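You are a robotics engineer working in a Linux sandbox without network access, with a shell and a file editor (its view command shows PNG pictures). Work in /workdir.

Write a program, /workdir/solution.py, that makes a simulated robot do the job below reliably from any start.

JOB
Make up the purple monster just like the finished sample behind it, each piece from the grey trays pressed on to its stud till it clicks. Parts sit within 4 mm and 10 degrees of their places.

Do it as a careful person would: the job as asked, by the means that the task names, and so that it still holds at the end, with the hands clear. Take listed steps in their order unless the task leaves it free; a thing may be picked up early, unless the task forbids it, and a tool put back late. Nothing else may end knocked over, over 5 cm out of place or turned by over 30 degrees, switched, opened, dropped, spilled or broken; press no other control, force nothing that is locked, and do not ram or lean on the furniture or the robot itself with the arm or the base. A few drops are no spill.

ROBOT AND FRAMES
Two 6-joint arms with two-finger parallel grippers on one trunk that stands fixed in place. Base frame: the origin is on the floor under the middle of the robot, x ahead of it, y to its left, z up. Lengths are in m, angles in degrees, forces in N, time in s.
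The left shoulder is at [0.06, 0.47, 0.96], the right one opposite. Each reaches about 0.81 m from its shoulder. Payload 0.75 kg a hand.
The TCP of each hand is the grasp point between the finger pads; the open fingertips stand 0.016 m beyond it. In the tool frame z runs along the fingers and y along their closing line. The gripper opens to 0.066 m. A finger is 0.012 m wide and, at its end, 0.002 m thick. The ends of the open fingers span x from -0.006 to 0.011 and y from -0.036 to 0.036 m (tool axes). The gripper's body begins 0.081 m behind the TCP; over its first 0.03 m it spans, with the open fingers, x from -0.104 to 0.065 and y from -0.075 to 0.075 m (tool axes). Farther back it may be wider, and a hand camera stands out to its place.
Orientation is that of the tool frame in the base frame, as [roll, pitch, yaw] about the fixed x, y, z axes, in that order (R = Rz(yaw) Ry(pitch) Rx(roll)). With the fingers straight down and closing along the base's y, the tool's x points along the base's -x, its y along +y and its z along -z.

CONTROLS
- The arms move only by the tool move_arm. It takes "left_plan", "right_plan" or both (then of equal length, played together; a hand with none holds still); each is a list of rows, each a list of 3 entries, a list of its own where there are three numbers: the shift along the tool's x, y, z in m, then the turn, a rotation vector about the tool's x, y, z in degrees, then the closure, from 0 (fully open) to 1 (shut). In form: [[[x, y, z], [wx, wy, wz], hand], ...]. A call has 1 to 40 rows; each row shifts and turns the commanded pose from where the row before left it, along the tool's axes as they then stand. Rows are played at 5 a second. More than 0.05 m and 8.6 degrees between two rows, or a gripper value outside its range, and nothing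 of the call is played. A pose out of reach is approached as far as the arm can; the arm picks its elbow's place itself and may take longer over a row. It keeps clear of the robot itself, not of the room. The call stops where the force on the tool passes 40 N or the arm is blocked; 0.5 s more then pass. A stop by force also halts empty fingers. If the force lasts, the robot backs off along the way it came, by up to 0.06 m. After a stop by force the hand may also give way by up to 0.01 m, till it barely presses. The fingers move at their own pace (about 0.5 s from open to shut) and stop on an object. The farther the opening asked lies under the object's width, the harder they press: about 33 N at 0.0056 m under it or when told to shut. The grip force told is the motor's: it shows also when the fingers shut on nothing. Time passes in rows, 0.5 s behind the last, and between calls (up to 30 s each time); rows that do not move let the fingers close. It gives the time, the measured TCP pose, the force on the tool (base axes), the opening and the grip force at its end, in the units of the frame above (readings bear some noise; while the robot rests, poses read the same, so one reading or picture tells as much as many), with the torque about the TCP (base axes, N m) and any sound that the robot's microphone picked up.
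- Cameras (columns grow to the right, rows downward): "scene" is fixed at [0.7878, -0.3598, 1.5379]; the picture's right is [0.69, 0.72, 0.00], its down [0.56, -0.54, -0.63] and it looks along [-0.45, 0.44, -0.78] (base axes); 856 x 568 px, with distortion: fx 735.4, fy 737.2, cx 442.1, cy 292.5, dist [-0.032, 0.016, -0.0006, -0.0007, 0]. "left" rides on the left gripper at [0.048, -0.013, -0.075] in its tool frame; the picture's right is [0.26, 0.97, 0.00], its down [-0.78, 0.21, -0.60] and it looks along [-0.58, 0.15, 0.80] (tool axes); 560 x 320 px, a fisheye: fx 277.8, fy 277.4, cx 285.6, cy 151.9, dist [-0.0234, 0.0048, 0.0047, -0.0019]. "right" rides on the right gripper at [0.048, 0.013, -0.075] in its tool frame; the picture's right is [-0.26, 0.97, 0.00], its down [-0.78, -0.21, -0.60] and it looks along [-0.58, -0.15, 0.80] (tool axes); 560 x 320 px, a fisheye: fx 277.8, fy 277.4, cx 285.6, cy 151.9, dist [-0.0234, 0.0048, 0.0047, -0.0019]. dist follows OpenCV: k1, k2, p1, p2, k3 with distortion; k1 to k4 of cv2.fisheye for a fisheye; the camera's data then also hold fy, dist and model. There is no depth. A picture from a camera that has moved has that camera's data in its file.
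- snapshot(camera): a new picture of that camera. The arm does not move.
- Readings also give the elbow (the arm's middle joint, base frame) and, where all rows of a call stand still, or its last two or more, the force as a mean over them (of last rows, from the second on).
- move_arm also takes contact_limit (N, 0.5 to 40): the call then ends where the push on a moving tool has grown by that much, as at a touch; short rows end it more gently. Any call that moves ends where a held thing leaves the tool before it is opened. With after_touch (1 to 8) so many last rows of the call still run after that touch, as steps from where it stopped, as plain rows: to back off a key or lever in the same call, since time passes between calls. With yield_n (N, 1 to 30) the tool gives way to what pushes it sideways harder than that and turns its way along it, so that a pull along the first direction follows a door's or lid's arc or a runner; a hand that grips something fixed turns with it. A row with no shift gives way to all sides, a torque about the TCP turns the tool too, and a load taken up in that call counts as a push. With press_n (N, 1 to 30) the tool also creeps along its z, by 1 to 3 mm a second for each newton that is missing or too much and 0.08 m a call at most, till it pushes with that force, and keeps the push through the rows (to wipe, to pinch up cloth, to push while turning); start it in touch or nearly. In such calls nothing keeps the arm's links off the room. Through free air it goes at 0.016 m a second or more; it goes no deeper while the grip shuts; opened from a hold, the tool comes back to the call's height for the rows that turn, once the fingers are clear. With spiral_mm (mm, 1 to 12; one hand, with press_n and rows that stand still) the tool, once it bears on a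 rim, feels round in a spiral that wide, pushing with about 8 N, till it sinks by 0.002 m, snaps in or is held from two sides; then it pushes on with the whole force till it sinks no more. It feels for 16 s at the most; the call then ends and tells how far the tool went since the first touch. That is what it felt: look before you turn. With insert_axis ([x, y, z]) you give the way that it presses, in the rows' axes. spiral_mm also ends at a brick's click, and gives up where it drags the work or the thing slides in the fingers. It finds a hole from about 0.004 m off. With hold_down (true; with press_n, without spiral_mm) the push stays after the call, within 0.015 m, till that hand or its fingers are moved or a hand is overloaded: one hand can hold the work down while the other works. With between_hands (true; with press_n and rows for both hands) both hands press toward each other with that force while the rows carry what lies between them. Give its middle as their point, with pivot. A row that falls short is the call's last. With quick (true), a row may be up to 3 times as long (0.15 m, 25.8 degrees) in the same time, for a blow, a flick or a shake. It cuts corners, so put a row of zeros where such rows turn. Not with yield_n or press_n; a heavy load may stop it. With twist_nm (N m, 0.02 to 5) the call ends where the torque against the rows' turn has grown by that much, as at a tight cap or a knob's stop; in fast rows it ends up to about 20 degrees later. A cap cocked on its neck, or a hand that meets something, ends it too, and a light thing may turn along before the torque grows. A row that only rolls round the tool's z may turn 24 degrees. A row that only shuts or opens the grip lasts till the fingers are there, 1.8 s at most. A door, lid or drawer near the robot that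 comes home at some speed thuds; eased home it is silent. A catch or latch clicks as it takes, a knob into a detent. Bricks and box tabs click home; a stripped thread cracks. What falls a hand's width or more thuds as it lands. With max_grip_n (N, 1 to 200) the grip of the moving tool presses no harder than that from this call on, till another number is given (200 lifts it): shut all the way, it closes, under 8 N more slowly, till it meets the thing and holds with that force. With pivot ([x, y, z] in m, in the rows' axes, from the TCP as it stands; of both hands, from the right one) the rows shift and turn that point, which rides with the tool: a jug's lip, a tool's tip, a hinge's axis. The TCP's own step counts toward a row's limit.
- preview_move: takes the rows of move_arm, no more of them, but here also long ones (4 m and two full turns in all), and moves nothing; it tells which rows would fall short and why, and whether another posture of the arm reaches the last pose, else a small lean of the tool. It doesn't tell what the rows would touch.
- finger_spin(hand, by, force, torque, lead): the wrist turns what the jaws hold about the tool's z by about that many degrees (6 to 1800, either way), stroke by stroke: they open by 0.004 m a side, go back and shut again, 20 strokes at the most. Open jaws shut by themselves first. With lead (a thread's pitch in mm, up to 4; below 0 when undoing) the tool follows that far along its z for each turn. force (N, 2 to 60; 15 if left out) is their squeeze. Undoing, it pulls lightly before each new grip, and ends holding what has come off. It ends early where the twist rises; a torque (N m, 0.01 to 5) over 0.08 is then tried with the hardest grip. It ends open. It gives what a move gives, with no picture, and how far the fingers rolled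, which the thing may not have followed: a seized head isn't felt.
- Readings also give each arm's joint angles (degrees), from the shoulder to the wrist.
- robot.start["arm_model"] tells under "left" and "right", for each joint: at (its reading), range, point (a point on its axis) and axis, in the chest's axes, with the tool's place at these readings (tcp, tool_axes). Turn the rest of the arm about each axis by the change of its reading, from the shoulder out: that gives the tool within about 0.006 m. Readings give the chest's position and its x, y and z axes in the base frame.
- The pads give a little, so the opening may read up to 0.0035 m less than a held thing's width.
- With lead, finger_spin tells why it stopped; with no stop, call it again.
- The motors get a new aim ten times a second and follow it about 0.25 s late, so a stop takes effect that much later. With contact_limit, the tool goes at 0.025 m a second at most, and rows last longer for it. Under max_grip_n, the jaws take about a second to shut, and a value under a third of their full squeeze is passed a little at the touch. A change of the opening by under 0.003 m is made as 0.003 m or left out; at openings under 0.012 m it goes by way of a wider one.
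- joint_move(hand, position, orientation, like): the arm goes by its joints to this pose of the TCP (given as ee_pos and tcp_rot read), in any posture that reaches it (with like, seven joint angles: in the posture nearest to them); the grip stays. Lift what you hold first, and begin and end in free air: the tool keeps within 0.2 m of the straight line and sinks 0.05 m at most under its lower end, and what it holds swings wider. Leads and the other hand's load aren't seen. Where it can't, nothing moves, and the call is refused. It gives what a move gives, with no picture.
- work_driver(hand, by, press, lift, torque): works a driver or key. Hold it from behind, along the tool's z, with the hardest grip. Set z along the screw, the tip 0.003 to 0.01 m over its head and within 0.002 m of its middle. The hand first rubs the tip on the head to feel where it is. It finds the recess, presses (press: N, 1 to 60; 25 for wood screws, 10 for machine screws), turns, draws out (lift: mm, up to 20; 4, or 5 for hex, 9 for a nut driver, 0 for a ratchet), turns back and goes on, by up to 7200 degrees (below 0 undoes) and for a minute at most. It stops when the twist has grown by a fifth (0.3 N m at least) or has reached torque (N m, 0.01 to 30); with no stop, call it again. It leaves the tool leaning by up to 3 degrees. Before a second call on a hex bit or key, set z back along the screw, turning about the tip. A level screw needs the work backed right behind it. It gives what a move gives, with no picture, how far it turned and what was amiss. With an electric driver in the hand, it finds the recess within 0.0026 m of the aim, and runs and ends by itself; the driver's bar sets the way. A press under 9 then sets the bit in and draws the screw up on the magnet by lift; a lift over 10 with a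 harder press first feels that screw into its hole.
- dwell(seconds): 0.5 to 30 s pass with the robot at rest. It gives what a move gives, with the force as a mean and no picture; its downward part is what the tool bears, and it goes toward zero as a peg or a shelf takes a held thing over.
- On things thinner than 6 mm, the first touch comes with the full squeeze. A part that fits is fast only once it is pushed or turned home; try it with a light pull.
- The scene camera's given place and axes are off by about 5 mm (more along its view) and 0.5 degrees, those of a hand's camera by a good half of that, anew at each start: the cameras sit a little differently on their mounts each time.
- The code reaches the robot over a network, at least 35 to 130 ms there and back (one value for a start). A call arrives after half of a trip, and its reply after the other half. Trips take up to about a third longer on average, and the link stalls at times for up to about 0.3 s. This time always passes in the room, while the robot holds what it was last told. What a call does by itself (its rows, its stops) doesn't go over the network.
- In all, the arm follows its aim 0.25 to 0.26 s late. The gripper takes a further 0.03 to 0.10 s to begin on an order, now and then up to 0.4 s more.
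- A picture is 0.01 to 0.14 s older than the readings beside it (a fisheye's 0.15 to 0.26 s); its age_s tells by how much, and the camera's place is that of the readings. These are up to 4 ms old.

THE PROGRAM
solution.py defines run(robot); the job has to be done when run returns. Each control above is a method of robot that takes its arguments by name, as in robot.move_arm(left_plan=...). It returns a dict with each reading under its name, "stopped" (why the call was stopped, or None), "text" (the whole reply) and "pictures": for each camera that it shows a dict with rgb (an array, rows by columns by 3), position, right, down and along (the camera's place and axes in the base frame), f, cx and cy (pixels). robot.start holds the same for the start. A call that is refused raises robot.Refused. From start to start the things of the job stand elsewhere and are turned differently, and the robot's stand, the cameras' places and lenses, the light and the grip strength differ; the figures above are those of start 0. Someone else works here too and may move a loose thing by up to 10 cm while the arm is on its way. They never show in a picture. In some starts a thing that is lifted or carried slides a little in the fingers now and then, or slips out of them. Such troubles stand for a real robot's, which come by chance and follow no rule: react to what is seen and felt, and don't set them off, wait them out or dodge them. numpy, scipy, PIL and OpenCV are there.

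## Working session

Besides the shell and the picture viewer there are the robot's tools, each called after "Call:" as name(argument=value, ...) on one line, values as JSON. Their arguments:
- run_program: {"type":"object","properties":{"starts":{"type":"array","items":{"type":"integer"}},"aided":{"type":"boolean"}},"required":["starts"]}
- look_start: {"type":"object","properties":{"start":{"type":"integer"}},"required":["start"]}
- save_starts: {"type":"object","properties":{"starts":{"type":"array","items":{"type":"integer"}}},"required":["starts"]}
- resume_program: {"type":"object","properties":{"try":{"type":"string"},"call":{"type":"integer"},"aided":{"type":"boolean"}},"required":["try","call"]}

Start 0 reads:
time_s: 0.0
left_ee_pos: [0.3245, 0.1396, 1.0354]
left_tcp_rot: [179.2, -0.6, 179.8]
left_contact_force: [0.9, 1.0, 0.3]
left_ft_torque: [-0.01, 0.02, 0.05]
left_grip_width: 0.066
left_grasp_force: 0.0
left_joint angles: [51.3, 13.3, 0.0, 77.3, 0.0, 90.4, 51.1]
left_elbow: [0.139, 0.3711, 1.238]
right_ee_pos: [0.2761, -0.0833, 1.0548]
right_tcp_rot: [-179.2, -0.5, -179.8]
right_contact_force: [0.1, -0.6, -0.7]
right_ft_torque: [-0.03, 0.01, 0.01]
right_grip_width: 0.066
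right_grasp_force: 0.0
right_joint angles: [60.8, 17.6, 0.0, 67.3, 0.0, 96.1, 60.6]
right_elbow: [0.132, -0.341, 1.2278]
chest position: [-0.0, -0.0001, 0.9601]
chest axes: [[1.0, -0.0002, 0.0], [0.0002, 1.0, 0.0], [0.0, 0.0, 1.0]]
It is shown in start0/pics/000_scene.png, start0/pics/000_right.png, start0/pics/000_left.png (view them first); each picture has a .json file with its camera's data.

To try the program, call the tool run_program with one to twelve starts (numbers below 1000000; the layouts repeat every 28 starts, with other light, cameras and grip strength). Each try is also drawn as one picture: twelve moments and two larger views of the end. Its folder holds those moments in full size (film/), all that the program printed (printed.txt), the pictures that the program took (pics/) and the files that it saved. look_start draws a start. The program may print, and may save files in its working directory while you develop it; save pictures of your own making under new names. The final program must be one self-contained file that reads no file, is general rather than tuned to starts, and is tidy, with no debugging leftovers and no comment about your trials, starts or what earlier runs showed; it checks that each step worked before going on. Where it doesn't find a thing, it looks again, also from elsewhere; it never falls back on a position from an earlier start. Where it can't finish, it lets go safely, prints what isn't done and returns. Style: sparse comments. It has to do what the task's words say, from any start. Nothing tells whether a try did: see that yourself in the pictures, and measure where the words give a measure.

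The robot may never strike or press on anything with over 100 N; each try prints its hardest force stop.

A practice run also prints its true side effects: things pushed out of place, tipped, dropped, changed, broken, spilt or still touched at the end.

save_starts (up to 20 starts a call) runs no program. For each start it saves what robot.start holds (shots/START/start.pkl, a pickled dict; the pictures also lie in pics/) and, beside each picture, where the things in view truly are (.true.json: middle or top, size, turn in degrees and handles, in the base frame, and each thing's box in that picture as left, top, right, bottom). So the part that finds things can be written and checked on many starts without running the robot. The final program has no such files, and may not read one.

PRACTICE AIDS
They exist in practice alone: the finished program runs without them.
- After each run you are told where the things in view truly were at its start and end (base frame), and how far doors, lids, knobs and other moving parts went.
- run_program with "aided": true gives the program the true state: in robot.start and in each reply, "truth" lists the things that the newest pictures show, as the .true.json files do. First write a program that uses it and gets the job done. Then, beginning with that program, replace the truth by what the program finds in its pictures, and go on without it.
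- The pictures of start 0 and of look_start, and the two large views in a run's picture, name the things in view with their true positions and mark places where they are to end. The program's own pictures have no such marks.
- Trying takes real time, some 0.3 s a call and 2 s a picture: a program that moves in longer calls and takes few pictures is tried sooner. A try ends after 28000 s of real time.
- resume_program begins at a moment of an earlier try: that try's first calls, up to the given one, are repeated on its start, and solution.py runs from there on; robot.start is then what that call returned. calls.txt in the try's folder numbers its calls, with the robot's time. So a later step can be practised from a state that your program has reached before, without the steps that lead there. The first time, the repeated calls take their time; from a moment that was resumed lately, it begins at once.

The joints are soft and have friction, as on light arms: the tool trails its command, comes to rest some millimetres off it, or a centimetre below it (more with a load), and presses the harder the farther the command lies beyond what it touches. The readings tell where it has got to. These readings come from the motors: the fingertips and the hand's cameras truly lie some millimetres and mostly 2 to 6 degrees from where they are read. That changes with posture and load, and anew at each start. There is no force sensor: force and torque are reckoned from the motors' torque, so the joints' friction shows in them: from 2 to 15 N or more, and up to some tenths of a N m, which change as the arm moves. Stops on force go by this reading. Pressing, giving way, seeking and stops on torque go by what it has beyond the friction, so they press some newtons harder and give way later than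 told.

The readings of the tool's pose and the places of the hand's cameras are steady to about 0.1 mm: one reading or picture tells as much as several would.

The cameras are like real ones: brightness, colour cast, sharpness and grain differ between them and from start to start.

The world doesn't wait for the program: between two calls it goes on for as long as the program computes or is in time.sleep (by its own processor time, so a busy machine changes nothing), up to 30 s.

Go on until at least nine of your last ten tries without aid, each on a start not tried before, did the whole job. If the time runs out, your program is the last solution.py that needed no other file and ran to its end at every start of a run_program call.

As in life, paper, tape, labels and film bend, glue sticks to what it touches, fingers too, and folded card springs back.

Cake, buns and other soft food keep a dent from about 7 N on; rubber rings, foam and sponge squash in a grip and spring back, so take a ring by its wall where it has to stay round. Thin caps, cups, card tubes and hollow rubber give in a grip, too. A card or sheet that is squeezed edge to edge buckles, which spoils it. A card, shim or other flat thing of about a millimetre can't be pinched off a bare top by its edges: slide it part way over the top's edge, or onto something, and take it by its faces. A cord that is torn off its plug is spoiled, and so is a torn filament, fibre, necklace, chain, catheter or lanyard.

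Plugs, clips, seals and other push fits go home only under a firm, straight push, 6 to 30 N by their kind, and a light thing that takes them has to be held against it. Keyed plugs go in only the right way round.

```bash
cd /workdir; ls -laR . | head -50; cat start0/pics/*.json; nproc; free -g; python3 -V; python3 -c "import cv2, scipy, numpy; print(cv2.__version__, scipy.__version__, numpy.__version__)"; pip list 2>/dev/null
```

```text
.:
total 16
drwxr-xr-x  4 agent agent 4096 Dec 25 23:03 .
drwxr-xr-x 22 root  root  4096 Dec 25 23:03 ..
drwxr-xr-x  2 agent agent 4096 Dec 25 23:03 pics
drwxr-xr-x  3 agent agent 4096 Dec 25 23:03 start0

./pics:
total 8
drwxr-xr-x 2 agent agent 4096 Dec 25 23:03 .
drwxr-xr-x 4 agent agent 4096 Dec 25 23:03 ..

./start0:
total 12
drwxr-xr-x 3 agent agent 4096 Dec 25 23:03 .
drwxr-xr-x 4 agent agent 4096 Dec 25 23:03 ..
drwxr-xr-x 2 agent agent 4096 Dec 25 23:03 pics

./start0/pics:
total 1292
drwxr-xr-x 2 agent agent   4096 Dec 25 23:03 .
drwxr-xr-x 3 agent agent   4096 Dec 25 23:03 ..
-rw-r--r-- 1 agent agent    273 Jan  1  1970 000_left.json
-rw-r--r-- 1 agent agent 264738 Jan  1  1970 000_left.png
-rw-r--r-- 1 agent agent    276 Jan  1  1970 000_right.json
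-rw-r--r-- 1 agent agent 250132 Jan  1  1970 000_right.png
-rw-r--r-- 1 agent agent    276 Jan  1  1970 000_scene.json
-rw-r--r-- 1 agent agent 779498 Jan  1  1970 000_scene.png
{"position": [0.2769, 0.1254, 1.1102], "right": [-0.2523, 0.9676, 0.0145], "down": [0.782, 0.1951, 0.592], "along": [0.5699, 0.1607, -0.8058], "f": 277.8, "cx": 285.6, "cy": 151.9, "fy": 277.4, "dist": [-0.0234, 0.0048, 0.0047, -0.0019], "model": "fisheye", "age_s": 0.207}{"position": [0.2279, -0.0706, 1.1301], "right": [0.2528, 0.9674, -0.0175], "down": [0.7807, -0.1932, 0.5943], "along": [0.5715, -0.164, -0.804], "f": 277.8, "cx": 285.6, "cy": 151.9, "fy": 277.4, "dist": [-0.0234, 0.0048, 0.0047, -0.0019], "model": "fisheye", "age_s": 0.219}{"position": [0.7878, -0.3598, 1.5379], "right": [0.6932, 0.7208, 0.0], "down": [0.5602, -0.5387, -0.6293], "along": [-0.4536, 0.4362, -0.7772], "f": 735.4, "cx": 442.1, "cy": 292.5, "fy": 737.2, "dist": [-0.032, 0.016, -0.0006, -0.0007, 0], "model": "radial", "age_s": 0.035}2
               total        used        free      shared  buff/cache   available
Mem:               3           0           3           0           0           3
Swap:              0           0           0
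Python 3.13.15
4.12.0 1.16.1 2.3.5
```

View /workdir/start0/pics/000_scene.png

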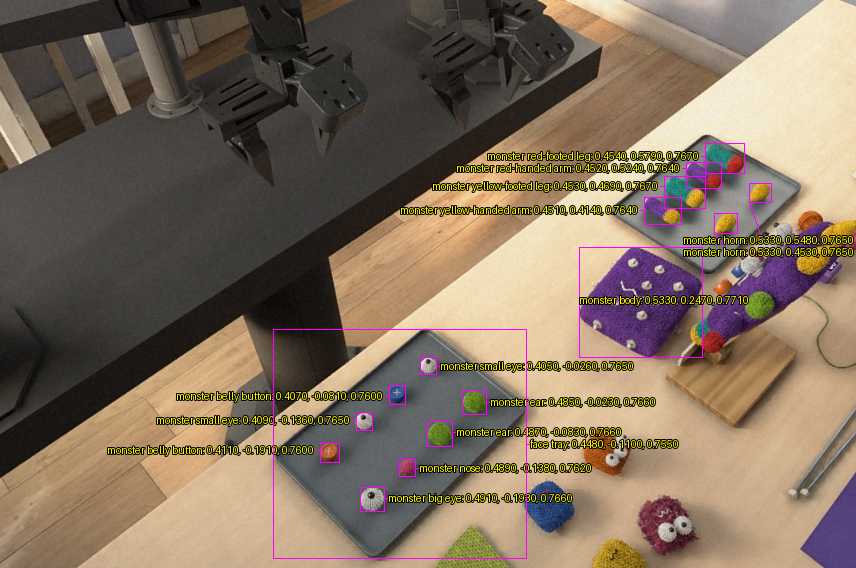

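View /workdir/start0/pics/000_right.png

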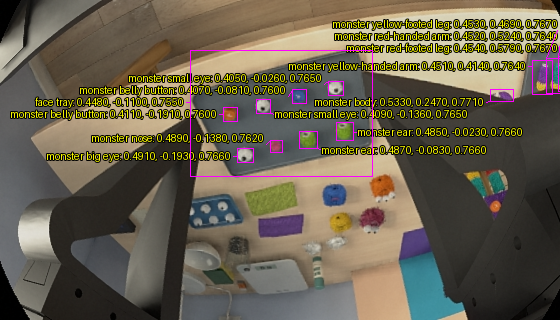

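View /workdir/start0/pics/000_left.png

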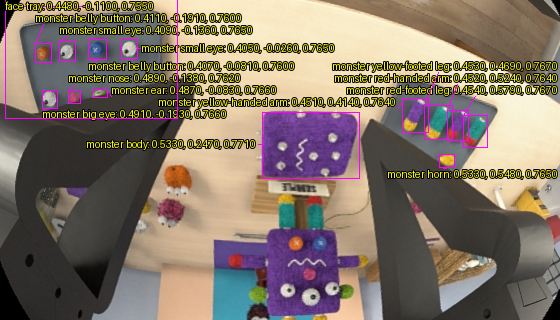

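Call:
save_starts(starts=[0,1,2,3,4,5,6,7,8,9,10,11,12,13,14,15,16,17,18,19])

```text
shots/0: start.pkl, pics/000_scene.true.json, pics/000_right.true.json, pics/000_left.true.json
shots/1: start.pkl, pics/000_scene.true.json, pics/000_right.true.json, pics/000_left.true.json
shots/2: start.pkl, pics/000_scene.true.json, pics/000_right.true.json, pics/000_left.true.json
shots/3: start.pkl, pics/000_scene.true.json, pics/000_right.true.json, pics/000_left.true.json
shots/4: start.pkl, pics/000_scene.true.json, pics/000_right.true.json, pics/000_left.true.json
shots/5: start.pkl, pics/000_scene.true.json, pics/000_right.true.json, pics/000_left.true.json
shots/6: start.pkl, pics/000_scene.true.json, pics/000_right.true.json, pics/000_left.true.json
shots/7: start.pkl, pics/000_scene.true.json, pics/000_right.true.json, pics/000_left.true.json
shots/8: start.pkl, pics/000_scene.true.json, pics/000_right.true.json, pics/000_left.true.json
shots/9: start.pkl, pics/000_scene.true.json, pics/000_right.true.json, pics/000_left.true.json
shots/10: start.pkl, pics/000_scene.true.json, pics/000_right.true.json, pics/000_left.true.json
shots/11: start.pkl, pics/000_scene.true.json, pics/000_right.true.json, pics/000_left.true.json
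shots/12: start.pkl, pics/000_scene.true.json, pics/000_right.true.json, pics/000_left.true.json
shots/13: start.pkl, pics/000_scene.true.json, pics/000_right.true.json, pics/000_left.true.json
shots/14: start.pkl, pics/000_scene.true.json, pics/000_right.true.json, pics/000_left.true.json
shots/15: start.pkl, pics/000_scene.true.json, pics/000_right.true.json, pics/000_left.true.json
shots/16: start.pkl, pics/000_scene.true.json, pics/000_right.true.json, pics/000_left.true.json
shots/17: start.pkl, pics/000_scene.true.json, pics/000_right.true.json, pics/000_left.true.json
shots/18: start.pkl, pics/000_scene.true.json, pics/000_right.true.json, pics/000_left.true.json
shots/19: start.pkl, pics/000_scene.true.json, pics/000_right.true.json, pics/000_left.true.json
```

Call:
look_start(start=1)

```text
time_s: 0.0
left_ee_pos: [0.4095, 0.2619, 1.0283]
left_tcp_rot: [179.6, -0.8, 179.9]
left_contact_force: [0.3, -0.3, -0.3]
left_ft_torque: [0.04, -0.03, 0.03]
left_grip_width: 0.066
left_grasp_force: 0.1
left_joint angles: [30.7, 9.9, 0.0, 83.4, 0.1, 87.6, 30.6]
left_elbow: [0.1548, 0.414, 1.245]
right_ee_pos: [0.351, -0.0328, 0.9748]
right_tcp_rot: [-179.1, -0.6, -179.8]
right_contact_force: [0.1, -0.3, 0.3]
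right_ft_torque: [0.03, -0.03, 0.01]
right_grip_width: 0.066
right_grasp_force: 0.0
right_joint angles: [56.3, 37.4, 0.0, 50.3, 0.1, 93.4, 56.1]
right_elbow: [0.187, -0.2788, 1.162]
chest position: [0.0001, 0.0001, 0.9599]
chest axes: [[1.0, -0.0002, 0.0], [0.0002, 1.0, 0.0], [0.0, 0.0, 1.0]]
pictures: runs/002_start1/pics/000_scene.png, runs/002_start1/pics/000_right.png, runs/002_start1/pics/000_left.png
```

Call:
save_starts(starts=[20,21,22,23,24,25,26,27])

```text
shots/20: start.pkl, pics/000_scene.true.json, pics/000_right.true.json, pics/000_left.true.json
shots/21: start.pkl, pics/000_scene.true.json, pics/000_right.true.json, pics/000_left.true.json
shots/22: start.pkl, pics/000_scene.true.json, pics/000_right.true.json, pics/000_left.true.json
shots/23: start.pkl, pics/000_scene.true.json, pics/000_right.true.json, pics/000_left.true.json
shots/24: start.pkl, pics/000_scene.true.json, pics/000_right.true.json, pics/000_left.true.json
shots/25: start.pkl, pics/000_scene.true.json, pics/000_right.true.json, pics/000_left.true.json
shots/26: start.pkl, pics/000_scene.true.json, pics/000_right.true.json, pics/000_left.true.json
shots/27: start.pkl, pics/000_scene.true.json, pics/000_right.true.json, pics/000_left.true.json
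```

```bash
cd /workdir; ls shots/0 shots/0/pics; cat shots/0/pics/000_scene.true.json; echo; python3 -c "
import pickle
d=pickle.load(open('shots/0/start.pkl','rb'))
for k,v in d.items():
    if k=='pictures':
        for c,p in v.items(): print(c,{a:(b if a!='rgb' else b.shape) for a,b in p.items()})
    else: print(k,v)
"
```

```text
shots/0:
pics
start.pkl

shots/0/pics:
000_left.json
000_left.png
000_left.true.json
000_right.json
000_right.png
000_right.true.json
000_scene.json
000_scene.png
000_scene.true.json
{"time_s": 0.0, "things": [{"name": "monster body", "centre": [0.533, 0.247, 0.771], "size": [0.115, 0.14, 0.042], "yaw": 7.0, "tilt": 0, "foot_top_z": [0.75, 0.792], "box": [579, 247, 702, 357]}, {"name": "monster big eye", "centre": [0.491, -0.193, 0.766], "size": [0.025, 0.025, 0.025], "yaw": -88.0, "tilt": 0, "foot_top_z": [0.754, 0.779], "box": [360, 487, 384, 511]}, {"name": "monster nose", "centre": [0.489, -0.138, 0.762], "size": [0.017, 0.017, 0.017], "yaw": -88.0, "tilt": 0, "foot_top_z": [0.754, 0.771], "box": [399, 459, 415, 476]}, {"name": "monster small eye", "centre": [0.405, -0.026, 0.765], "size": [0.019, 0.019, 0.023], "yaw": -88.0, "tilt": 0, "foot_top_z": [0.754, 0.777], "box": [420, 357, 436, 374]}, {"name": "monster belly button", "centre": [0.407, -0.081, 0.76], "size": [0.019, 0.019, 0.012], "yaw": -88.0, "tilt": 0, "foot_top_z": [0.754, 0.766], "box": [389, 385, 405, 404]}, {"name": "monster horn", "centre": [0.533, 0.548, 0.765], "size": [0.021, 0.021, 0.041], "yaw": 86.0, "tilt": 90, "foot_top_z": [0.754, 0.775], "box": [749, 183, 771, 202]}, {"name": "monster ear", "centre": [0.485, -0.023, 0.766], "size": [0.023, 0.023, 0.026], "yaw": -88.0, "tilt": 90, "foot_top_z": [0.754, 0.777], "box": [462, 390, 486, 414]}, {"name": "monster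 yellow-handed arm", "centre": [0.451, 0.414, 0.764], "size": [0.02, 0.02, 0.057], "yaw": -90.0, "tilt": 90, "foot_top_z": [0.754, 0.774], "box": [644, 197, 681, 224]}, {"name": "monster red-footed leg", "centre": [0.454, 0.579, 0.767], "size": [0.026, 0.026, 0.061], "yaw": -90.0, "tilt": 90, "foot_top_z": [0.754, 0.78], "box": [705, 143, 744, 173]}, {"name": "monster small eye", "centre": [0.409, -0.136, 0.765], "size": [0.019, 0.019, 0.023], "yaw": -88.0, "tilt": 0, "foot_top_z": [0.754, 0.777], "box": [356, 412, 372, 430]}, {"name": "monster belly button", "centre": [0.411, -0.191, 0.76], "size": [0.019, 0.019, 0.012], "yaw": -88.0, "tilt": 0, "foot_top_z": [0.754, 0.766], "box": [320, 443, 339, 462]}, {"name": "monster horn", "centre": [0.533, 0.453, 0.765], "size": [0.021, 0.021, 0.041], "yaw": 86.0, "tilt": 90, "foot_top_z": [0.754, 0.775], "box": [714, 213, 737, 233]}, {"name": "monster ear", "centre": [0.487, -0.083, 0.766], "size": [0.023, 0.023, 0.026], "yaw": -88.0, "tilt": 90, "foot_top_z": [0.754, 0.777], "box": [427, 421, 452, 446]}, {"name": "monster red-handed arm", "centre": [0.452, 0.524, 0.764], "size": [0.02, 0.02, 0.057], "yaw": -90.0, "tilt": 90, "foot_top_z": [0.754, 0.774], "box": [686, 162, 721, 188]}, {"name": "monster yellow-footed leg", "centre": [0.453, 0.469, 0.767], "size": [0.026, 0.026, 0.061], "yaw": -90.0, "tilt": 90, "foot_top_z": [0.754, 0.78], "box": [664, 176, 705, 208]}, {"name": "face tray", "centre": [0.448, -0.11, 0.755], "size": [0.26, 0.18, 0.01], "yaw": -88.0, "tilt": 0, "foot_top_z": [0.75, 0.76], "box": [273, 329, 526, 558]}]}
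stopped None
text time_s: 0.0
left_ee_pos: [0.3245, 0.1396, 1.0354]
left_tcp_rot: [179.2, -0.6, 179.8]
left_contact_force: [0.9, 1.0, 0.3]
left_ft_torque: [-0.01, 0.02, 0.05]
left_grip_width: 0.066
left_grasp_force: 0.0
left_joint angles: [51.3, 13.3, 0.0, 77.3, 0.0, 90.4, 51.1]
left_elbow: [0.139, 0.3711, 1.238]
right_ee_pos: [0.2761, -0.0833, 1.0548]
right_tcp_rot: [-179.2, -0.5, -179.8]
right_contact_force: [0.1, -0.6, -0.7]
right_ft_torque: [-0.03, 0.01, 0.01]
right_grip_width: 0.066
right_grasp_force: 0.0
right_joint angles: [60.8, 17.6, 0.0, 67.3, 0.0, 96.1, 60.6]
right_elbow: [0.132, -0.341, 1.2278]
chest position: [-0.0, -0.0001, 0.9601]
chest axes: [[1.0, -0.0002, 0.0], [0.0002, 1.0, 0.0], [0.0, 0.0, 1.0]]
time_s 0.0
left_ee_pos [0.3245, 0.1396, 1.0354]
left_tcp_rot [179.2, -0.6, 179.8]
left_contact_force [0.9, 1.0, 0.3]
left_ft_torque [-0.01, 0.02, 0.05]
left_grip_width 0.066
left_grasp_force 0.0
left_joint angles [51.3, 13.3, 0.0, 77.3, 0.0, 90.4, 51.1]
left_elbow [0.139, 0.3711, 1.238]
right_ee_pos [0.2761, -0.0833, 1.0548]
right_tcp_rot [-179.2, -0.5, -179.8]
right_contact_force [0.1, -0.6, -0.7]
right_ft_torque [-0.03, 0.01, 0.01]
right_grip_width 0.066
right_grasp_force 0.0
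right_joint angles [60.8, 17.6, 0.0, 67.3, 0.0, 96.1, 60.6]
right_elbow [0.132, -0.341, 1.2278]
chest position [-0.0, -0.0001, 0.9601]
chest axes [[1.0, -0.0002, 0.0], [0.0002, 1.0, 0.0], [0.0, 0.0, 1.0]]
scene {'position': array([ 0.7878, -0.3598,  1.5379]), 'right': array([0.6932, 0.7208, 0.    ]), 'down': array([ 0.5602, -0.5387, -0.6293]), 'along': array([-0.4536,  0.4362, -0.7772]), 'f': 735.4, 'cx': 442.1, 'cy': 292.5, 'fy': 737.2, 'dist': array([-0.032 ,  0.016 , -0.0006, -0.0007,  0.    ]), 'model': 'radial', 'age_s': 0.035, 'rgb': (568, 856, 3)}
right {'position': array([ 0.2279, -0.0706,  1.1301]), 'right': array([ 0.2528,  0.9674, -0.0175]), 'down': array([ 0.7807, -0.1932,  0.5943]), 'along': array([ 0.5715, -0.164 , -0.804 ]), 'f': 277.8, 'cx': 285.6, 'cy': 151.9, 'fy': 277.4, 'dist': array([-0.0234,  0.0048,  0.0047, -0.0019]), 'model': 'fisheye', 'age_s': 0.219, 'rgb': (320, 560, 3)}
left {'position': array([0.2769, 0.1254, 1.1102]), 'right': array([-0.2523,  0.9676,  0.0145]), 'down': array([0.782 , 0.1951, 0.592 ]), 'along': array([ 0.5699,  0.1607, -0.8058]), 'f': 277.8, 'cx': 285.6, 'cy': 151.9, 'fy': 277.4, 'dist': array([-0.0234,  0.0048,  0.0047, -0.0019]), 'model': 'fisheye', 'age_s': 0.207, 'rgb': (320, 560, 3)}
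arm_model {'left': {'at': [51.34, 13.26, 0.0, 77.34, 0.01, 90.41, 51.08], 'range': [[-175.0, 175.0], [-104.0, 70.0], [0.0, 0.0], [2.0, 178.0], [-175.0, 175.0], [-105.0, 126.0], [-175.0, 175.0]], 'point': [[0.06, 0.47, -0.048], [0.06, 0.47, 0.0], [0.06, 0.47, 0.0], [0.1392, 0.371, 0.2783], [0.2641, 0.2149, 0.2762], [0.3266, 0.1368, 0.2752], [0.3254, 0.1382, 0.1705]], 'axis': [[0.0, 0.0, -1.0], [0.7808, 0.6247, 0.0], [0.0, 0.0, 0.0], [0.7808, 0.6247, 0.0], [-0.6247, 0.7808, 0.0105], [0.7808, 0.6247, -0.0002], [0.0112, -0.0137, 0.9998]], 'slides': [False, False, False, False, False, False, False], 'tcp': [0.3244, 0.1395, 0.0755], 'tool_axes': [[-0.9999, 0.0037, 0.0105], [0.0038, 0.9999, 0.0137], [-0.0104, 0.0137, -0.9999]]}, 'right': {'at': [60.8, 17.62, 0.0, 67.28, 0.04, 96.09, 60.58], 'range': [[-175.0, 175.0], [-104.0, 70.0], [0.0, 0.0], [2.0, 178.0], [-175.0, 175.0], [-105.0, 126.0], [-175.0, 175.0]], 'point': [[0.06, -0.47, -0.0481], [0.06, -0.47, 0.0], [0.06, -0.47, 0.0], [0.132, -0.3412, 0.2679], [0.2292, -0.1673, 0.2857], [0.2778, -0.0803, 0.2945], [0.2768, -0.0819, 0.1898]], 'axis': [[0.0, 0.0, 1.0], [-0.8729, 0.4878, 0.0], [0.0, 0.0, 0.0], [-0.8729, 0.4878, 0.0], [0.4859, 0.8695, 0.0888], [-0.873, 0.4878, 0.0007], [-0.0091, -0.0148, -0.9998]], 'slides': [False, False, False, False, False, False, False], 'tcp': [0.276, -0.0833, 0.0948], 'tool_axes': [[-1.0, -0.0031, 0.0084], [-0.0032, 0.9999, -0.0148], [-0.0083, -0.0148, -0.9999]]}}
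```

View /workdir/runs/002_start1/pics/000_scene.png

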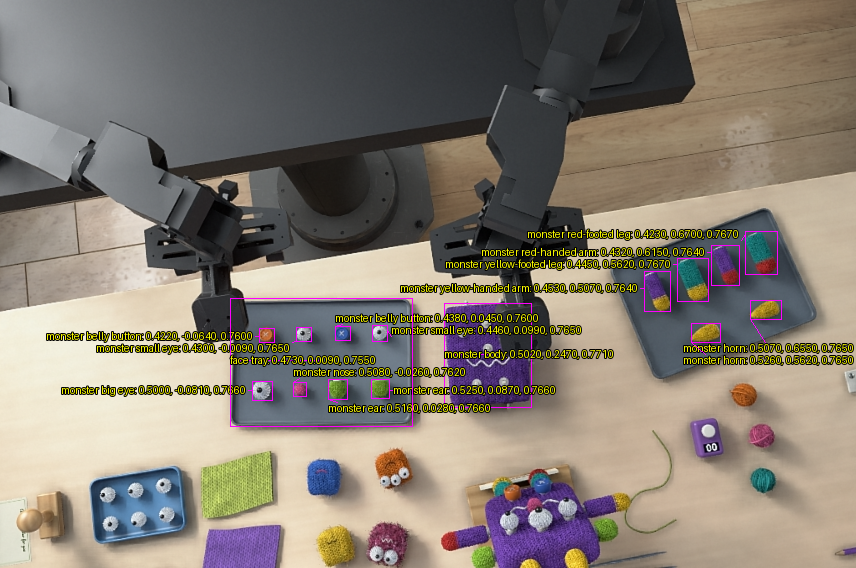

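```bash
cd /workdir; mkdir -p tmp; cat > tmp/sheet.py <<'E'
import cv2, numpy as np, sys, json, pickle
for k in range(0,28,4):
    ims=[cv2.imread(f'shots/{s}/pics/000_scene.png') for s in range(k,k+4)]
    ims=[cv2.resize(i,(856,568)) for i in ims]
    for i,im in enumerate(ims): cv2.putText(im,str(k+i),(10,30),0,1,(0,255,255),2)
    cv2.imwrite(f'tmp/sheet{k}.png',np.vstack([np.hstack(ims[:2]),np.hstack(ims[2:])]))
for s in range(28):
    T={}
    L=[]
    for c in ['scene','left','right']:
        for t in json.load(open(f'shots/{s}/pics/000_{c}.true.json'))['things']:
            key=(t['name'],tuple(t['centre']))
            if key not in T: T[key]=t
    d=pickle.load(open(f'shots/{s}/start.pkl','rb'))
    print('=====',s, d['pictures']['scene']['position'], d['pictures']['scene']['rgb'].shape, d['pictures']['left']['rgb'].shape, d['left_ee_pos'], d['right_ee_pos'], d['chest position'])
    if s<8:
      for k,t in sorted(T.items()): print('  ',t['name'],t['centre'],t['size'],t['yaw'],t['tilt'],t['foot_top_z'])
    else:
      for k,t in sorted(T.items()):
        if 'tray' in t['name'] or 'body' in t['name']: print('  ',t['name'],t['centre'],t['size'],t['yaw'],t['tilt'],t['foot_top_z'])
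E
python3 tmp/sheet.py
```

```text
===== 0 [ 0.7878 -0.3598  1.5379] (568, 856, 3) (320, 560, 3) [0.3245, 0.1396, 1.0354] [0.2761, -0.0833, 1.0548] [-0.0, -0.0001, 0.9601]
   face tray [0.448, -0.11, 0.755] [0.26, 0.18, 0.01] -88.0 0 [0.75, 0.76]
   monster belly button [0.407, -0.081, 0.76] [0.019, 0.019, 0.012] -88.0 0 [0.754, 0.766]
   monster belly button [0.411, -0.191, 0.76] [0.019, 0.019, 0.012] -88.0 0 [0.754, 0.766]
   monster big eye [0.491, -0.193, 0.766] [0.025, 0.025, 0.025] -88.0 0 [0.754, 0.779]
   monster body [0.533, 0.247, 0.771] [0.115, 0.14, 0.042] 7.0 0 [0.75, 0.792]
   monster ear [0.485, -0.023, 0.766] [0.023, 0.023, 0.026] -88.0 90 [0.754, 0.777]
   monster ear [0.487, -0.083, 0.766] [0.023, 0.023, 0.026] -88.0 90 [0.754, 0.777]
   monster horn [0.533, 0.453, 0.765] [0.021, 0.021, 0.041] 86.0 90 [0.754, 0.775]
   monster horn [0.533, 0.548, 0.765] [0.021, 0.021, 0.041] 86.0 90 [0.754, 0.775]
   monster nose [0.489, -0.138, 0.762] [0.017, 0.017, 0.017] -88.0 0 [0.754, 0.771]
   monster red-footed leg [0.454, 0.579, 0.767] [0.026, 0.026, 0.061] -90.0 90 [0.754, 0.78]
   monster red-handed arm [0.452, 0.524, 0.764] [0.02, 0.02, 0.057] -90.0 90 [0.754, 0.774]
   monster small eye [0.405, -0.026, 0.765] [0.019, 0.019, 0.023] -88.0 0 [0.754, 0.777]
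   monster small eye [0.409, -0.136, 0.765] [0.019, 0.019, 0.023] -88.0 0 [0.754, 0.777]
   monster yellow-footed leg [0.453, 0.469, 0.767] [0.026, 0.026, 0.061] -90.0 90 [0.754, 0.78]
   monster yellow-handed arm [0.451, 0.414, 0.764] [0.02, 0.02, 0.057] -90.0 90 [0.754, 0.774]
===== 1 [0.5692 0.1797 1.8096] (568, 856, 3) (320, 560, 3) [0.4095, 0.2619, 1.0283] [0.351, -0.0328, 0.9748] [0.0001, 0.0001, 0.9599]
   face tray [0.473, 0.009, 0.755] [0.26, 0.18, 0.01] -99.0 0 [0.75, 0.76]
   monster belly button [0.422, -0.064, 0.76] [0.019, 0.019, 0.012] -99.0 0 [0.754, 0.766]
   monster belly button [0.438, 0.045, 0.76] [0.019, 0.019, 0.012] -99.0 0 [0.754, 0.766]
   monster big eye [0.5, -0.081, 0.766] [0.025, 0.025, 0.025] -99.0 0 [0.754, 0.779]
   monster body [0.502, 0.247, 0.771] [0.115, 0.14, 0.042] 84.0 0 [0.75, 0.792]
   monster ear [0.516, 0.028, 0.766] [0.023, 0.023, 0.026] -99.0 90 [0.754, 0.777]
   monster ear [0.525, 0.087, 0.766] [0.023, 0.023, 0.026] -99.0 90 [0.754, 0.777]
   monster horn [0.507, 0.655, 0.765] [0.021, 0.021, 0.041] 97.0 90 [0.754, 0.775]
   monster horn [0.526, 0.562, 0.765] [0.021, 0.021, 0.041] 97.0 90 [0.754, 0.775]
   monster nose [0.508, -0.026, 0.762] [0.017, 0.017, 0.017] -99.0 0 [0.754, 0.771]
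   monster red-footed leg [0.423, 0.67, 0.767] [0.026, 0.026, 0.061] -79.0 90 [0.754, 0.78]
   monster red-handed arm [0.432, 0.615, 0.764] [0.02, 0.02, 0.057] -79.0 90 [0.754, 0.774]
   monster small eye [0.43, -0.009, 0.765] [0.019, 0.019, 0.023] -99.0 0 [0.754, 0.777]
   monster small eye [0.446, 0.099, 0.765] [0.019, 0.019, 0.023] -99.0 0 [0.754, 0.777]
   monster yellow-footed leg [0.445, 0.562, 0.767] [0.026, 0.026, 0.061] -79.0 90 [0.754, 0.78]
   monster yellow-handed arm [0.453, 0.507, 0.764] [0.02, 0.02, 0.057] -79.0 90 [0.754, 0.774]
===== 2 [0.6154 0.1229 1.8278] (568, 856, 3) (320, 560, 3) [0.3142, 0.1625, 1.0987] [0.2731, -0.0935, 1.0618] [0.0002, -0.0001, 0.9599]
   face tray [0.302, -0.115, 0.755] [0.26, 0.18, 0.01] -81.0 0 [0.75, 0.76]
   monster belly button [0.258, -0.092, 0.76] [0.019, 0.019, 0.012] -81.0 0 [0.754, 0.766]
   monster belly button [0.276, -0.201, 0.76] [0.019, 0.019, 0.012] -81.0 0 [0.754, 0.766]
   monster big eye [0.355, -0.193, 0.766] [0.025, 0.025, 0.025] -81.0 0 [0.754, 0.779]
   monster body [0.407, 0.205, 0.771] [0.115, 0.14, 0.042] -41.0 0 [0.75, 0.792]
   monster ear [0.328, -0.025, 0.766] [0.023, 0.023, 0.026] -81.0 90 [0.754, 0.777]
   monster ear [0.338, -0.084, 0.766] [0.023, 0.023, 0.026] -81.0 90 [0.754, 0.777]
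   monster horn [0.376, 0.519, 0.765] [0.021, 0.021, 0.041] 81.0 90 [0.754, 0.775]
   monster horn [0.384, 0.614, 0.765] [0.021, 0.021, 0.041] 81.0 90 [0.754, 0.775]
   monster nose [0.346, -0.138, 0.762] [0.017, 0.017, 0.017] -81.0 0 [0.754, 0.771]
   monster red-footed leg [0.307, 0.651, 0.767] [0.026, 0.026, 0.061] -95.0 90 [0.754, 0.78]
   monster red-handed arm [0.3, 0.596, 0.764] [0.02, 0.02, 0.057] -95.0 90 [0.754, 0.774]
   monster small eye [0.249, -0.038, 0.765] [0.019, 0.019, 0.023] -81.0 0 [0.754, 0.777]
   monster small eye [0.267, -0.146, 0.765] [0.019, 0.019, 0.023] -81.0 0 [0.754, 0.777]
   monster yellow-footed leg [0.298, 0.541, 0.767] [0.026, 0.026, 0.061] -95.0 90 [0.754, 0.78]
   monster yellow-handed arm [0.292, 0.487, 0.764] [0.02, 0.02, 0.057] -95.0 90 [0.754, 0.774]
===== 3 [ 0.7128 -0.0356  1.6926] (568, 856, 3) (320, 560, 3) [0.2944, 0.1964, 1.1045] [0.2767, -0.0804, 1.0543] [0.0001, 0.0001, 0.9599]
   face tray [0.298, -0.068, 0.755] [0.26, 0.18, 0.01] -93.0 0 [0.75, 0.76]
   monster belly button [0.255, -0.146, 0.76] [0.019, 0.019, 0.012] -93.0 0 [0.754, 0.766]
   monster belly button [0.26, -0.036, 0.76] [0.019, 0.019, 0.012] -93.0 0 [0.754, 0.766]
   monster big eye [0.335, -0.155, 0.766] [0.025, 0.025, 0.025] -93.0 0 [0.754, 0.779]
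   monster body [0.381, 0.173, 0.771] [0.115, 0.14, 0.042] 61.0 0 [0.75, 0.792]
   monster ear [0.34, -0.045, 0.766] [0.023, 0.023, 0.026] -93.0 90 [0.754, 0.777]
   monster ear [0.342, 0.015, 0.766] [0.023, 0.023, 0.026] -93.0 90 [0.754, 0.777]
   monster horn [0.371, 0.484, 0.765] [0.021, 0.021, 0.041] 80.0 90 [0.754, 0.775]
   monster horn [0.38, 0.579, 0.765] [0.021, 0.021, 0.041] 80.0 90 [0.754, 0.775]
   monster nose [0.337, -0.1, 0.762] [0.017, 0.017, 0.017] -93.0 0 [0.754, 0.771]
   monster red-footed leg [0.304, 0.617, 0.767] [0.026, 0.026, 0.061] -96.0 90 [0.754, 0.78]
   monster red-handed arm [0.296, 0.563, 0.764] [0.02, 0.02, 0.057] -96.0 90 [0.754, 0.774]
   monster small eye [0.257, -0.091, 0.765] [0.019, 0.019, 0.023] -93.0 0 [0.754, 0.777]
   monster small eye [0.262, 0.019, 0.765] [0.019, 0.019, 0.023] -93.0 0 [0.754, 0.777]
   monster yellow-footed leg [0.293, 0.508, 0.767] [0.026, 0.026, 0.061] -96.0 90 [0.754, 0.78]
   monster yellow-handed arm [0.286, 0.453, 0.764] [0.02, 0.02, 0.057] -96.0 90 [0.754, 0.774]
===== 4 [0.4864 0.0173 1.8188] (568, 856, 3) (320, 560, 3) [0.4007, 0.2182, 1.0107] [0.3213, -0.1455, 1.0343] [-0.0001, -0.0, 0.9599]
   face tray [0.362, -0.114, 0.755] [0.26, 0.18, 0.01] -78.0 0 [0.75, 0.76]
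   monster belly button [0.317, -0.093, 0.76] [0.019, 0.019, 0.012] -78.0 0 [0.754, 0.766]
   monster belly button [0.339, -0.201, 0.76] [0.019, 0.019, 0.012] -78.0 0 [0.754, 0.766]
   monster big eye [0.419, -0.19, 0.766] [0.025, 0.025, 0.025] -78.0 0 [0.754, 0.779]
   monster body [0.446, 0.205, 0.771] [0.115, 0.14, 0.042] -171.0 0 [0.75, 0.792]
   monster ear [0.384, -0.023, 0.766] [0.023, 0.023, 0.026] -78.0 90 [0.754, 0.777]
   monster ear [0.396, -0.082, 0.766] [0.023, 0.023, 0.026] -78.0 90 [0.754, 0.777]
   monster horn [0.392, 0.568, 0.765] [0.021, 0.021, 0.041] 93.0 90 [0.754, 0.775]
   monster horn [0.404, 0.473, 0.765] [0.021, 0.021, 0.041] 93.0 90 [0.754, 0.775]
   monster nose [0.407, -0.136, 0.762] [0.017, 0.017, 0.017] -78.0 0 [0.754, 0.771]
   monster red-footed leg [0.309, 0.588, 0.767] [0.026, 0.026, 0.061] -83.0 90 [0.754, 0.78]
   monster red-handed arm [0.314, 0.533, 0.764] [0.02, 0.02, 0.057] -83.0 90 [0.754, 0.774]
   monster small eye [0.305, -0.039, 0.765] [0.019, 0.019, 0.023] -78.0 0 [0.754, 0.777]
   monster small eye [0.328, -0.147, 0.765] [0.019, 0.019, 0.023] -78.0 0 [0.754, 0.777]
   monster yellow-footed leg [0.323, 0.479, 0.767] [0.026, 0.026, 0.061] -83.0 90 [0.754, 0.78]
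   monster yellow-handed arm [0.328, 0.424, 0.764] [0.02, 0.02, 0.057] -83.0 90 [0.754, 0.774]
===== 5 [ 0.9935 -0.5331  1.1279] (568, 856, 3) (320, 560, 3) [0.2645, 0.1179, 1.0681] [0.2684, -0.1073, 1.0773] [0.0001, -0.0003, 0.9599]
   face tray [0.487, -0.174, 0.755] [0.26, 0.18, 0.01] -86.0 0 [0.75, 0.76]
   monster belly button [0.445, -0.147, 0.76] [0.019, 0.019, 0.012] -86.0 0 [0.754, 0.766]
   monster belly button [0.453, -0.257, 0.76] [0.019, 0.019, 0.012] -86.0 0 [0.754, 0.766]
   monster big eye [0.533, -0.255, 0.766] [0.025, 0.025, 0.025] -86.0 0 [0.754, 0.779]
   monster body [0.533, 0.153, 0.771] [0.115, 0.14, 0.042] -152.0 0 [0.75, 0.792]
   monster ear [0.52, -0.086, 0.766] [0.023, 0.023, 0.026] -86.0 90 [0.754, 0.777]
   monster ear [0.525, -0.146, 0.766] [0.023, 0.023, 0.026] -86.0 90 [0.754, 0.777]
   monster horn [0.54, 0.57, 0.765] [0.021, 0.021, 0.041] 91.0 90 [0.754, 0.775]
   monster horn [0.549, 0.476, 0.765] [0.021, 0.021, 0.041] 91.0 90 [0.754, 0.775]
   monster nose [0.529, -0.201, 0.762] [0.017, 0.017, 0.017] -86.0 0 [0.754, 0.771]
   monster red-footed leg [0.458, 0.593, 0.767] [0.026, 0.026, 0.061] -85.0 90 [0.754, 0.78]
   monster red-handed arm [0.462, 0.538, 0.764] [0.02, 0.02, 0.057] -85.0 90 [0.754, 0.774]
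   monster small eye [0.44, -0.092, 0.765] [0.019, 0.019, 0.023] -86.0 0 [0.754, 0.777]
   monster small eye [0.449, -0.202, 0.765] [0.019, 0.019, 0.023] -86.0 0 [0.754, 0.777]
   monster yellow-footed leg [0.469, 0.484, 0.767] [0.026, 0.026, 0.061] -85.0 90 [0.754, 0.78]
   monster yellow-handed arm [0.472, 0.429, 0.764] [0.02, 0.02, 0.057] -85.0 90 [0.754, 0.774]
===== 6 [0.5265 0.1152 1.8487] (568, 856, 3) (320, 560, 3) [0.3268, 0.1338, 1.0083] [0.273, -0.0944, 1.0787] [-0.0, -0.0002, 0.96]
   face tray [0.383, -0.123, 0.755] [0.26, 0.18, 0.01] -92.0 0 [0.75, 0.76]
   monster belly button [0.34, -0.202, 0.76] [0.019, 0.019, 0.012] -92.0 0 [0.754, 0.766]
   monster belly button [0.344, -0.092, 0.76] [0.019, 0.019, 0.012] -92.0 0 [0.754, 0.766]
   monster big eye [0.42, -0.209, 0.766] [0.025, 0.025, 0.025] -92.0 0 [0.754, 0.779]
   monster body [0.502, 0.246, 0.771] [0.115, 0.14, 0.042] -14.0 0 [0.75, 0.792]
   monster ear [0.424, -0.1, 0.766] [0.023, 0.023, 0.026] -92.0 90 [0.754, 0.777]
   monster ear [0.426, -0.04, 0.766] [0.023, 0.023, 0.026] -92.0 90 [0.754, 0.777]
   monster horn [0.484, 0.457, 0.765] [0.021, 0.021, 0.041] 81.0 90 [0.754, 0.775]
   monster horn [0.491, 0.551, 0.765] [0.021, 0.021, 0.041] 81.0 90 [0.754, 0.775]
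   monster nose [0.422, -0.155, 0.762] [0.017, 0.017, 0.017] -92.0 0 [0.754, 0.771]
   monster red-footed leg [0.414, 0.588, 0.767] [0.026, 0.026, 0.061] -95.0 90 [0.754, 0.78]
   monster red-handed arm [0.408, 0.534, 0.764] [0.02, 0.02, 0.057] -95.0 90 [0.754, 0.774]
   monster small eye [0.342, -0.147, 0.765] [0.019, 0.019, 0.023] -92.0 0 [0.754, 0.777]
   monster small eye [0.346, -0.037, 0.765] [0.019, 0.019, 0.023] -92.0 0 [0.754, 0.777]
   monster yellow-footed leg [0.406, 0.479, 0.767] [0.026, 0.026, 0.061] -95.0 90 [0.754, 0.78]
   monster yellow-handed arm [0.399, 0.424, 0.764] [0.02, 0.02, 0.057] -95.0 90 [0.754, 0.774]
===== 7 [0.5477 0.3269 1.8464] (568, 856, 3) (320, 560, 3) [0.2905, 0.2028, 1.1074] [0.2784, -0.0759, 1.0483] [0.0002, -0.0001, 0.9598]
   face tray [0.487, -0.041, 0.755] [0.26, 0.18, 0.01] -90.0 0 [0.75, 0.76]
   monster belly button [0.447, -0.121, 0.76] [0.019, 0.019, 0.012] -90.0 0 [0.754, 0.766]
   monster belly button [0.448, -0.011, 0.76] [0.019, 0.019, 0.012] -90.0 0 [0.754, 0.766]
   monster big eye [0.527, -0.126, 0.766] [0.025, 0.025, 0.025] -90.0 0 [0.754, 0.779]
   monster body [0.552, 0.253, 0.771] [0.115, 0.14, 0.042] -21.0 0 [0.75, 0.792]
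   monster ear [0.527, -0.016, 0.766] [0.023, 0.023, 0.026] -90.0 90 [0.754, 0.777]
   monster ear [0.528, 0.044, 0.766] [0.023, 0.023, 0.026] -90.0 90 [0.754, 0.777]
   monster horn [0.518, 0.522, 0.765] [0.021, 0.021, 0.041] 79.0 90 [0.754, 0.775]
   monster horn [0.531, 0.616, 0.765] [0.021, 0.021, 0.041] 79.0 90 [0.754, 0.775]
   monster nose [0.527, -0.071, 0.762] [0.017, 0.017, 0.017] -90.0 0 [0.754, 0.771]
   monster red-footed leg [0.456, 0.656, 0.767] [0.026, 0.026, 0.061] -98.0 90 [0.754, 0.78]
   monster red-handed arm [0.447, 0.602, 0.764] [0.02, 0.02, 0.057] -98.0 90 [0.754, 0.774]
   monster small eye [0.447, -0.066, 0.765] [0.019, 0.019, 0.023] -90.0 0 [0.754, 0.777]
   monster small eye [0.448, 0.044, 0.765] [0.019, 0.019, 0.023] -90.0 0 [0.754, 0.777]
   monster yellow-footed leg [0.441, 0.547, 0.767] [0.026, 0.026, 0.061] -98.0 90 [0.754, 0.78]
   monster yellow-handed arm [0.432, 0.493, 0.764] [0.02, 0.02, 0.057] -98.0 90 [0.754, 0.774]
===== 8 [0.653  0.3257 1.8289] (568, 856, 3) (320, 560, 3) [0.3683, 0.1959, 1.0091] [0.3244, -0.1387, 1.0547] [-0.0001, -0.0002, 0.96]
   face tray [0.404, -0.114, 0.755] [0.26, 0.18, 0.01] -97.0 0 [0.75, 0.76]
   monster body [0.485, 0.264, 0.771] [0.115, 0.14, 0.042] -161.0 0 [0.75, 0.792]
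===== 9 [0.6497 0.1256 1.7798] (568, 856, 3) (320, 560, 3) [0.3154, 0.1597, 1.0637] [0.3264, -0.1333, 1.0512] [0.0, 0.0, 0.96]
   face tray [0.462, -0.096, 0.755] [0.26, 0.18, 0.01] -97.0 0 [0.75, 0.76]
   monster body [0.5, 0.193, 0.771] [0.115, 0.14, 0.042] 86.0 0 [0.75, 0.792]
===== 10 [ 0.798  -0.0549  1.6791] (568, 856, 3) (320, 560, 3) [0.2952, 0.1949, 1.0999] [0.3396, -0.0934, 0.9763] [-0.0, -0.0001, 0.9599]
   face tray [0.373, -0.07, 0.755] [0.26, 0.18, 0.01] -85.0 0 [0.75, 0.76]
   monster body [0.458, 0.243, 0.771] [0.115, 0.14, 0.042] 91.0 0 [0.75, 0.792]
===== 11 [ 0.5588 -0.1     1.7623] (568, 856, 3) (320, 560, 3) [0.2705, 0.1002, 1.0879] [0.3333, -0.1137, 0.9766] [0.0002, 0.0001, 0.9599]
   face tray [0.504, -0.089, 0.755] [0.26, 0.18, 0.01] -89.0 0 [0.75, 0.76]
   monster body [0.49, 0.168, 0.771] [0.115, 0.14, 0.042] 170.0 0 [0.75, 0.792]
===== 12 [-0.0936  0.9267  1.2741] (568, 856, 3) (320, 560, 3) [0.3479, 0.2306, 1.0197] [0.3503, -0.0352, 0.9753] [0.0, 0.0001, 0.96]
   face tray [0.49, -0.038, 0.755] [0.26, 0.18, 0.01] -95.0 0 [0.75, 0.76]
   monster body [0.494, 0.3, 0.771] [0.115, 0.14, 0.042] -83.0 0 [0.75, 0.792]
===== 13 [0.6687 0.3255 1.7927] (568, 856, 3) (320, 560, 3) [0.3846, 0.3508, 1.0493] [0.3512, -0.0222, 0.9747] [0.0001, 0.0, 0.96]
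   face tray [0.408, -0.013, 0.755] [0.26, 0.18, 0.01] -87.0 0 [0.75, 0.76]
   monster body [0.437, 0.288, 0.771] [0.115, 0.14, 0.042] 75.0 0 [0.75, 0.792]
===== 14 [0.4599 0.0954 1.8768] (568, 856, 3) (320, 560, 3) [0.3329, 0.1156, 0.9767] [0.3115, -0.1673, 1.0768] [-0.0002, -0.0001, 0.96]
   face tray [0.43, -0.167, 0.755] [0.26, 0.18, 0.01] -88.0 0 [0.75, 0.76]
   monster body [0.585, 0.194, 0.771] [0.115, 0.14, 0.042] -5.0 0 [0.75, 0.792]
===== 15 [ 0.9133 -0.3786  1.2154] (568, 856, 3) (320, 560, 3) [0.4203, 0.2672, 1.0352] [0.345, -0.0718, 1.0217] [-0.0001, -0.0001, 0.9599]
   face tray [0.392, -0.044, 0.755] [0.26, 0.18, 0.01] -87.0 0 [0.75, 0.76]
   monster body [0.425, 0.207, 0.771] [0.115, 0.14, 0.042] 124.0 0 [0.75, 0.792]
===== 16 [ 0.6937 -0.4031  1.3831] (568, 856, 3) (320, 560, 3) [0.3848, 0.4171, 1.0057] [0.3474, -0.0564, 0.9755] [0.0001, 0.0, 0.96]
   face tray [0.362, 0.012, 0.755] [0.26, 0.18, 0.01] -92.0 0 [0.75, 0.76]
   monster body [0.355, 0.272, 0.771] [0.115, 0.14, 0.042] 37.0 0 [0.75, 0.792]
===== 17 [ 0.8168 -0.2163  1.6249] (568, 856, 3) (320, 560, 3) [0.3231, 0.1422, 1.038] [0.374, -0.1842, 1.0108] [-0.0002, 0.0, 0.9601]
   face tray [0.445, -0.133, 0.755] [0.26, 0.18, 0.01] -94.0 0 [0.75, 0.76]
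   monster body [0.478, 0.106, 0.771] [0.115, 0.14, 0.042] -127.0 0 [0.75, 0.792]
===== 18 [0.8696 0.0322 1.5785] (568, 856, 3) (320, 560, 3) [0.3425, 0.2396, 1.0939] [0.346, -0.0685, 1.0051] [-0.0001, -0.0001, 0.9599]
   face tray [0.343, -0.071, 0.755] [0.26, 0.18, 0.01] -95.0 0 [0.75, 0.76]
   monster body [0.339, 0.208, 0.771] [0.115, 0.14, 0.042] 147.0 0 [0.75, 0.792]
===== 19 [0.6036 0.2106 1.8523] (568, 856, 3) (320, 560, 3) [0.3029, 0.1832, 1.101] [0.3422, -0.0811, 0.9758] [0.0001, 0.0, 0.9599]
   face tray [0.462, -0.023, 0.755] [0.26, 0.18, 0.01] -98.0 0 [0.75, 0.76]
   monster body [0.534, 0.317, 0.771] [0.115, 0.14, 0.042] 78.0 0 [0.75, 0.792]
===== 20 [ 0.1579 -0.6977  1.0979] (568, 856, 3) (320, 560, 3) [0.3032, 0.1819, 1.0792] [0.3244, -0.1389, 1.0631] [0.0001, 0.0001, 0.9599]
   face tray [0.365, -0.115, 0.755] [0.26, 0.18, 0.01] -97.0 0 [0.75, 0.76]
   monster body [0.41, 0.211, 0.771] [0.115, 0.14, 0.042] 38.0 0 [0.75, 0.792]
===== 21 [ 0.6503 -0.516   1.4569] (568, 856, 3) (320, 560, 3) [0.3483, 0.0549, 1.035] [0.3362, -0.2479, 1.0732] [0.0, -0.0001, 0.9598]
   monster body [0.34, 0.069, 0.771] [0.115, 0.14, 0.042] -20.0 0 [0.75, 0.792]
===== 22 [0.8412 0.7427 1.306 ] (568, 856, 3) (320, 560, 3) [0.3387, 0.0975, 1.029] [0.3169, -0.1559, 1.0487] [0.0, 0.0001, 0.9601]
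   face tray [0.359, -0.197, 0.755] [0.26, 0.18, 0.01] -100.0 0 [0.75, 0.76]
   monster body [0.349, 0.189, 0.771] [0.115, 0.14, 0.042] 152.0 0 [0.75, 0.792]
===== 23 [ 0.278  -0.6823  1.1102] (568, 856, 3) (320, 560, 3) [0.2995, 0.1887, 1.1034] [0.3418, -0.0827, 0.9759] [-0.0, -0.0, 0.96]
   face tray [0.299, -0.052, 0.755] [0.26, 0.18, 0.01] -83.0 0 [0.75, 0.76]
   monster body [0.406, 0.2, 0.771] [0.115, 0.14, 0.042] 57.0 0 [0.75, 0.792]
===== 24 [ 0.68   -0.4894  1.3764] (568, 856, 3) (320, 560, 3) [0.3927, 0.1394, 0.9759] [0.2712, -0.0991, 1.0577] [-0.0001, -0.0001, 0.9601]
   monster body [0.394, 0.191, 0.771] [0.115, 0.14, 0.042] 171.0 0 [0.75, 0.792]
===== 25 [0.7198 0.251  1.7647] (568, 856, 3) (320, 560, 3) [0.3525, 0.2246, 1.019] [0.2758, -0.0838, 1.0657] [-0.0001, -0.0, 0.9599]
   face tray [0.451, -0.07, 0.755] [0.26, 0.18, 0.01] -97.0 0 [0.75, 0.76]
   monster body [0.448, 0.295, 0.771] [0.115, 0.14, 0.042] 105.0 0 [0.75, 0.792]
===== 26 [0.6091 0.1077 1.794 ] (568, 856, 3) (320, 560, 3) [0.3711, 0.1918, 1.0275] [0.3392, -0.0965, 1.0154] [0.0001, -0.0, 0.9598]
   face tray [0.462, -0.071, 0.755] [0.26, 0.18, 0.01] -85.0 0 [0.75, 0.76]
   monster body [0.47, 0.239, 0.771] [0.115, 0.14, 0.042] -173.0 0 [0.75, 0.792]
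===== 27 [0.466  0.1542 1.8291] (568, 856, 3) (320, 560, 3) [0.3757, 0.2555, 1.0392] [0.3355, -0.1067, 0.9766] [-0.0, 0.0001, 0.9601]
   face tray [0.414, -0.08, 0.755] [0.26, 0.18, 0.01] -89.0 0 [0.75, 0.76]
   monster body [0.483, 0.215, 0.771] [0.115, 0.14, 0.042] 150.0 0 [0.75, 0.792]
```

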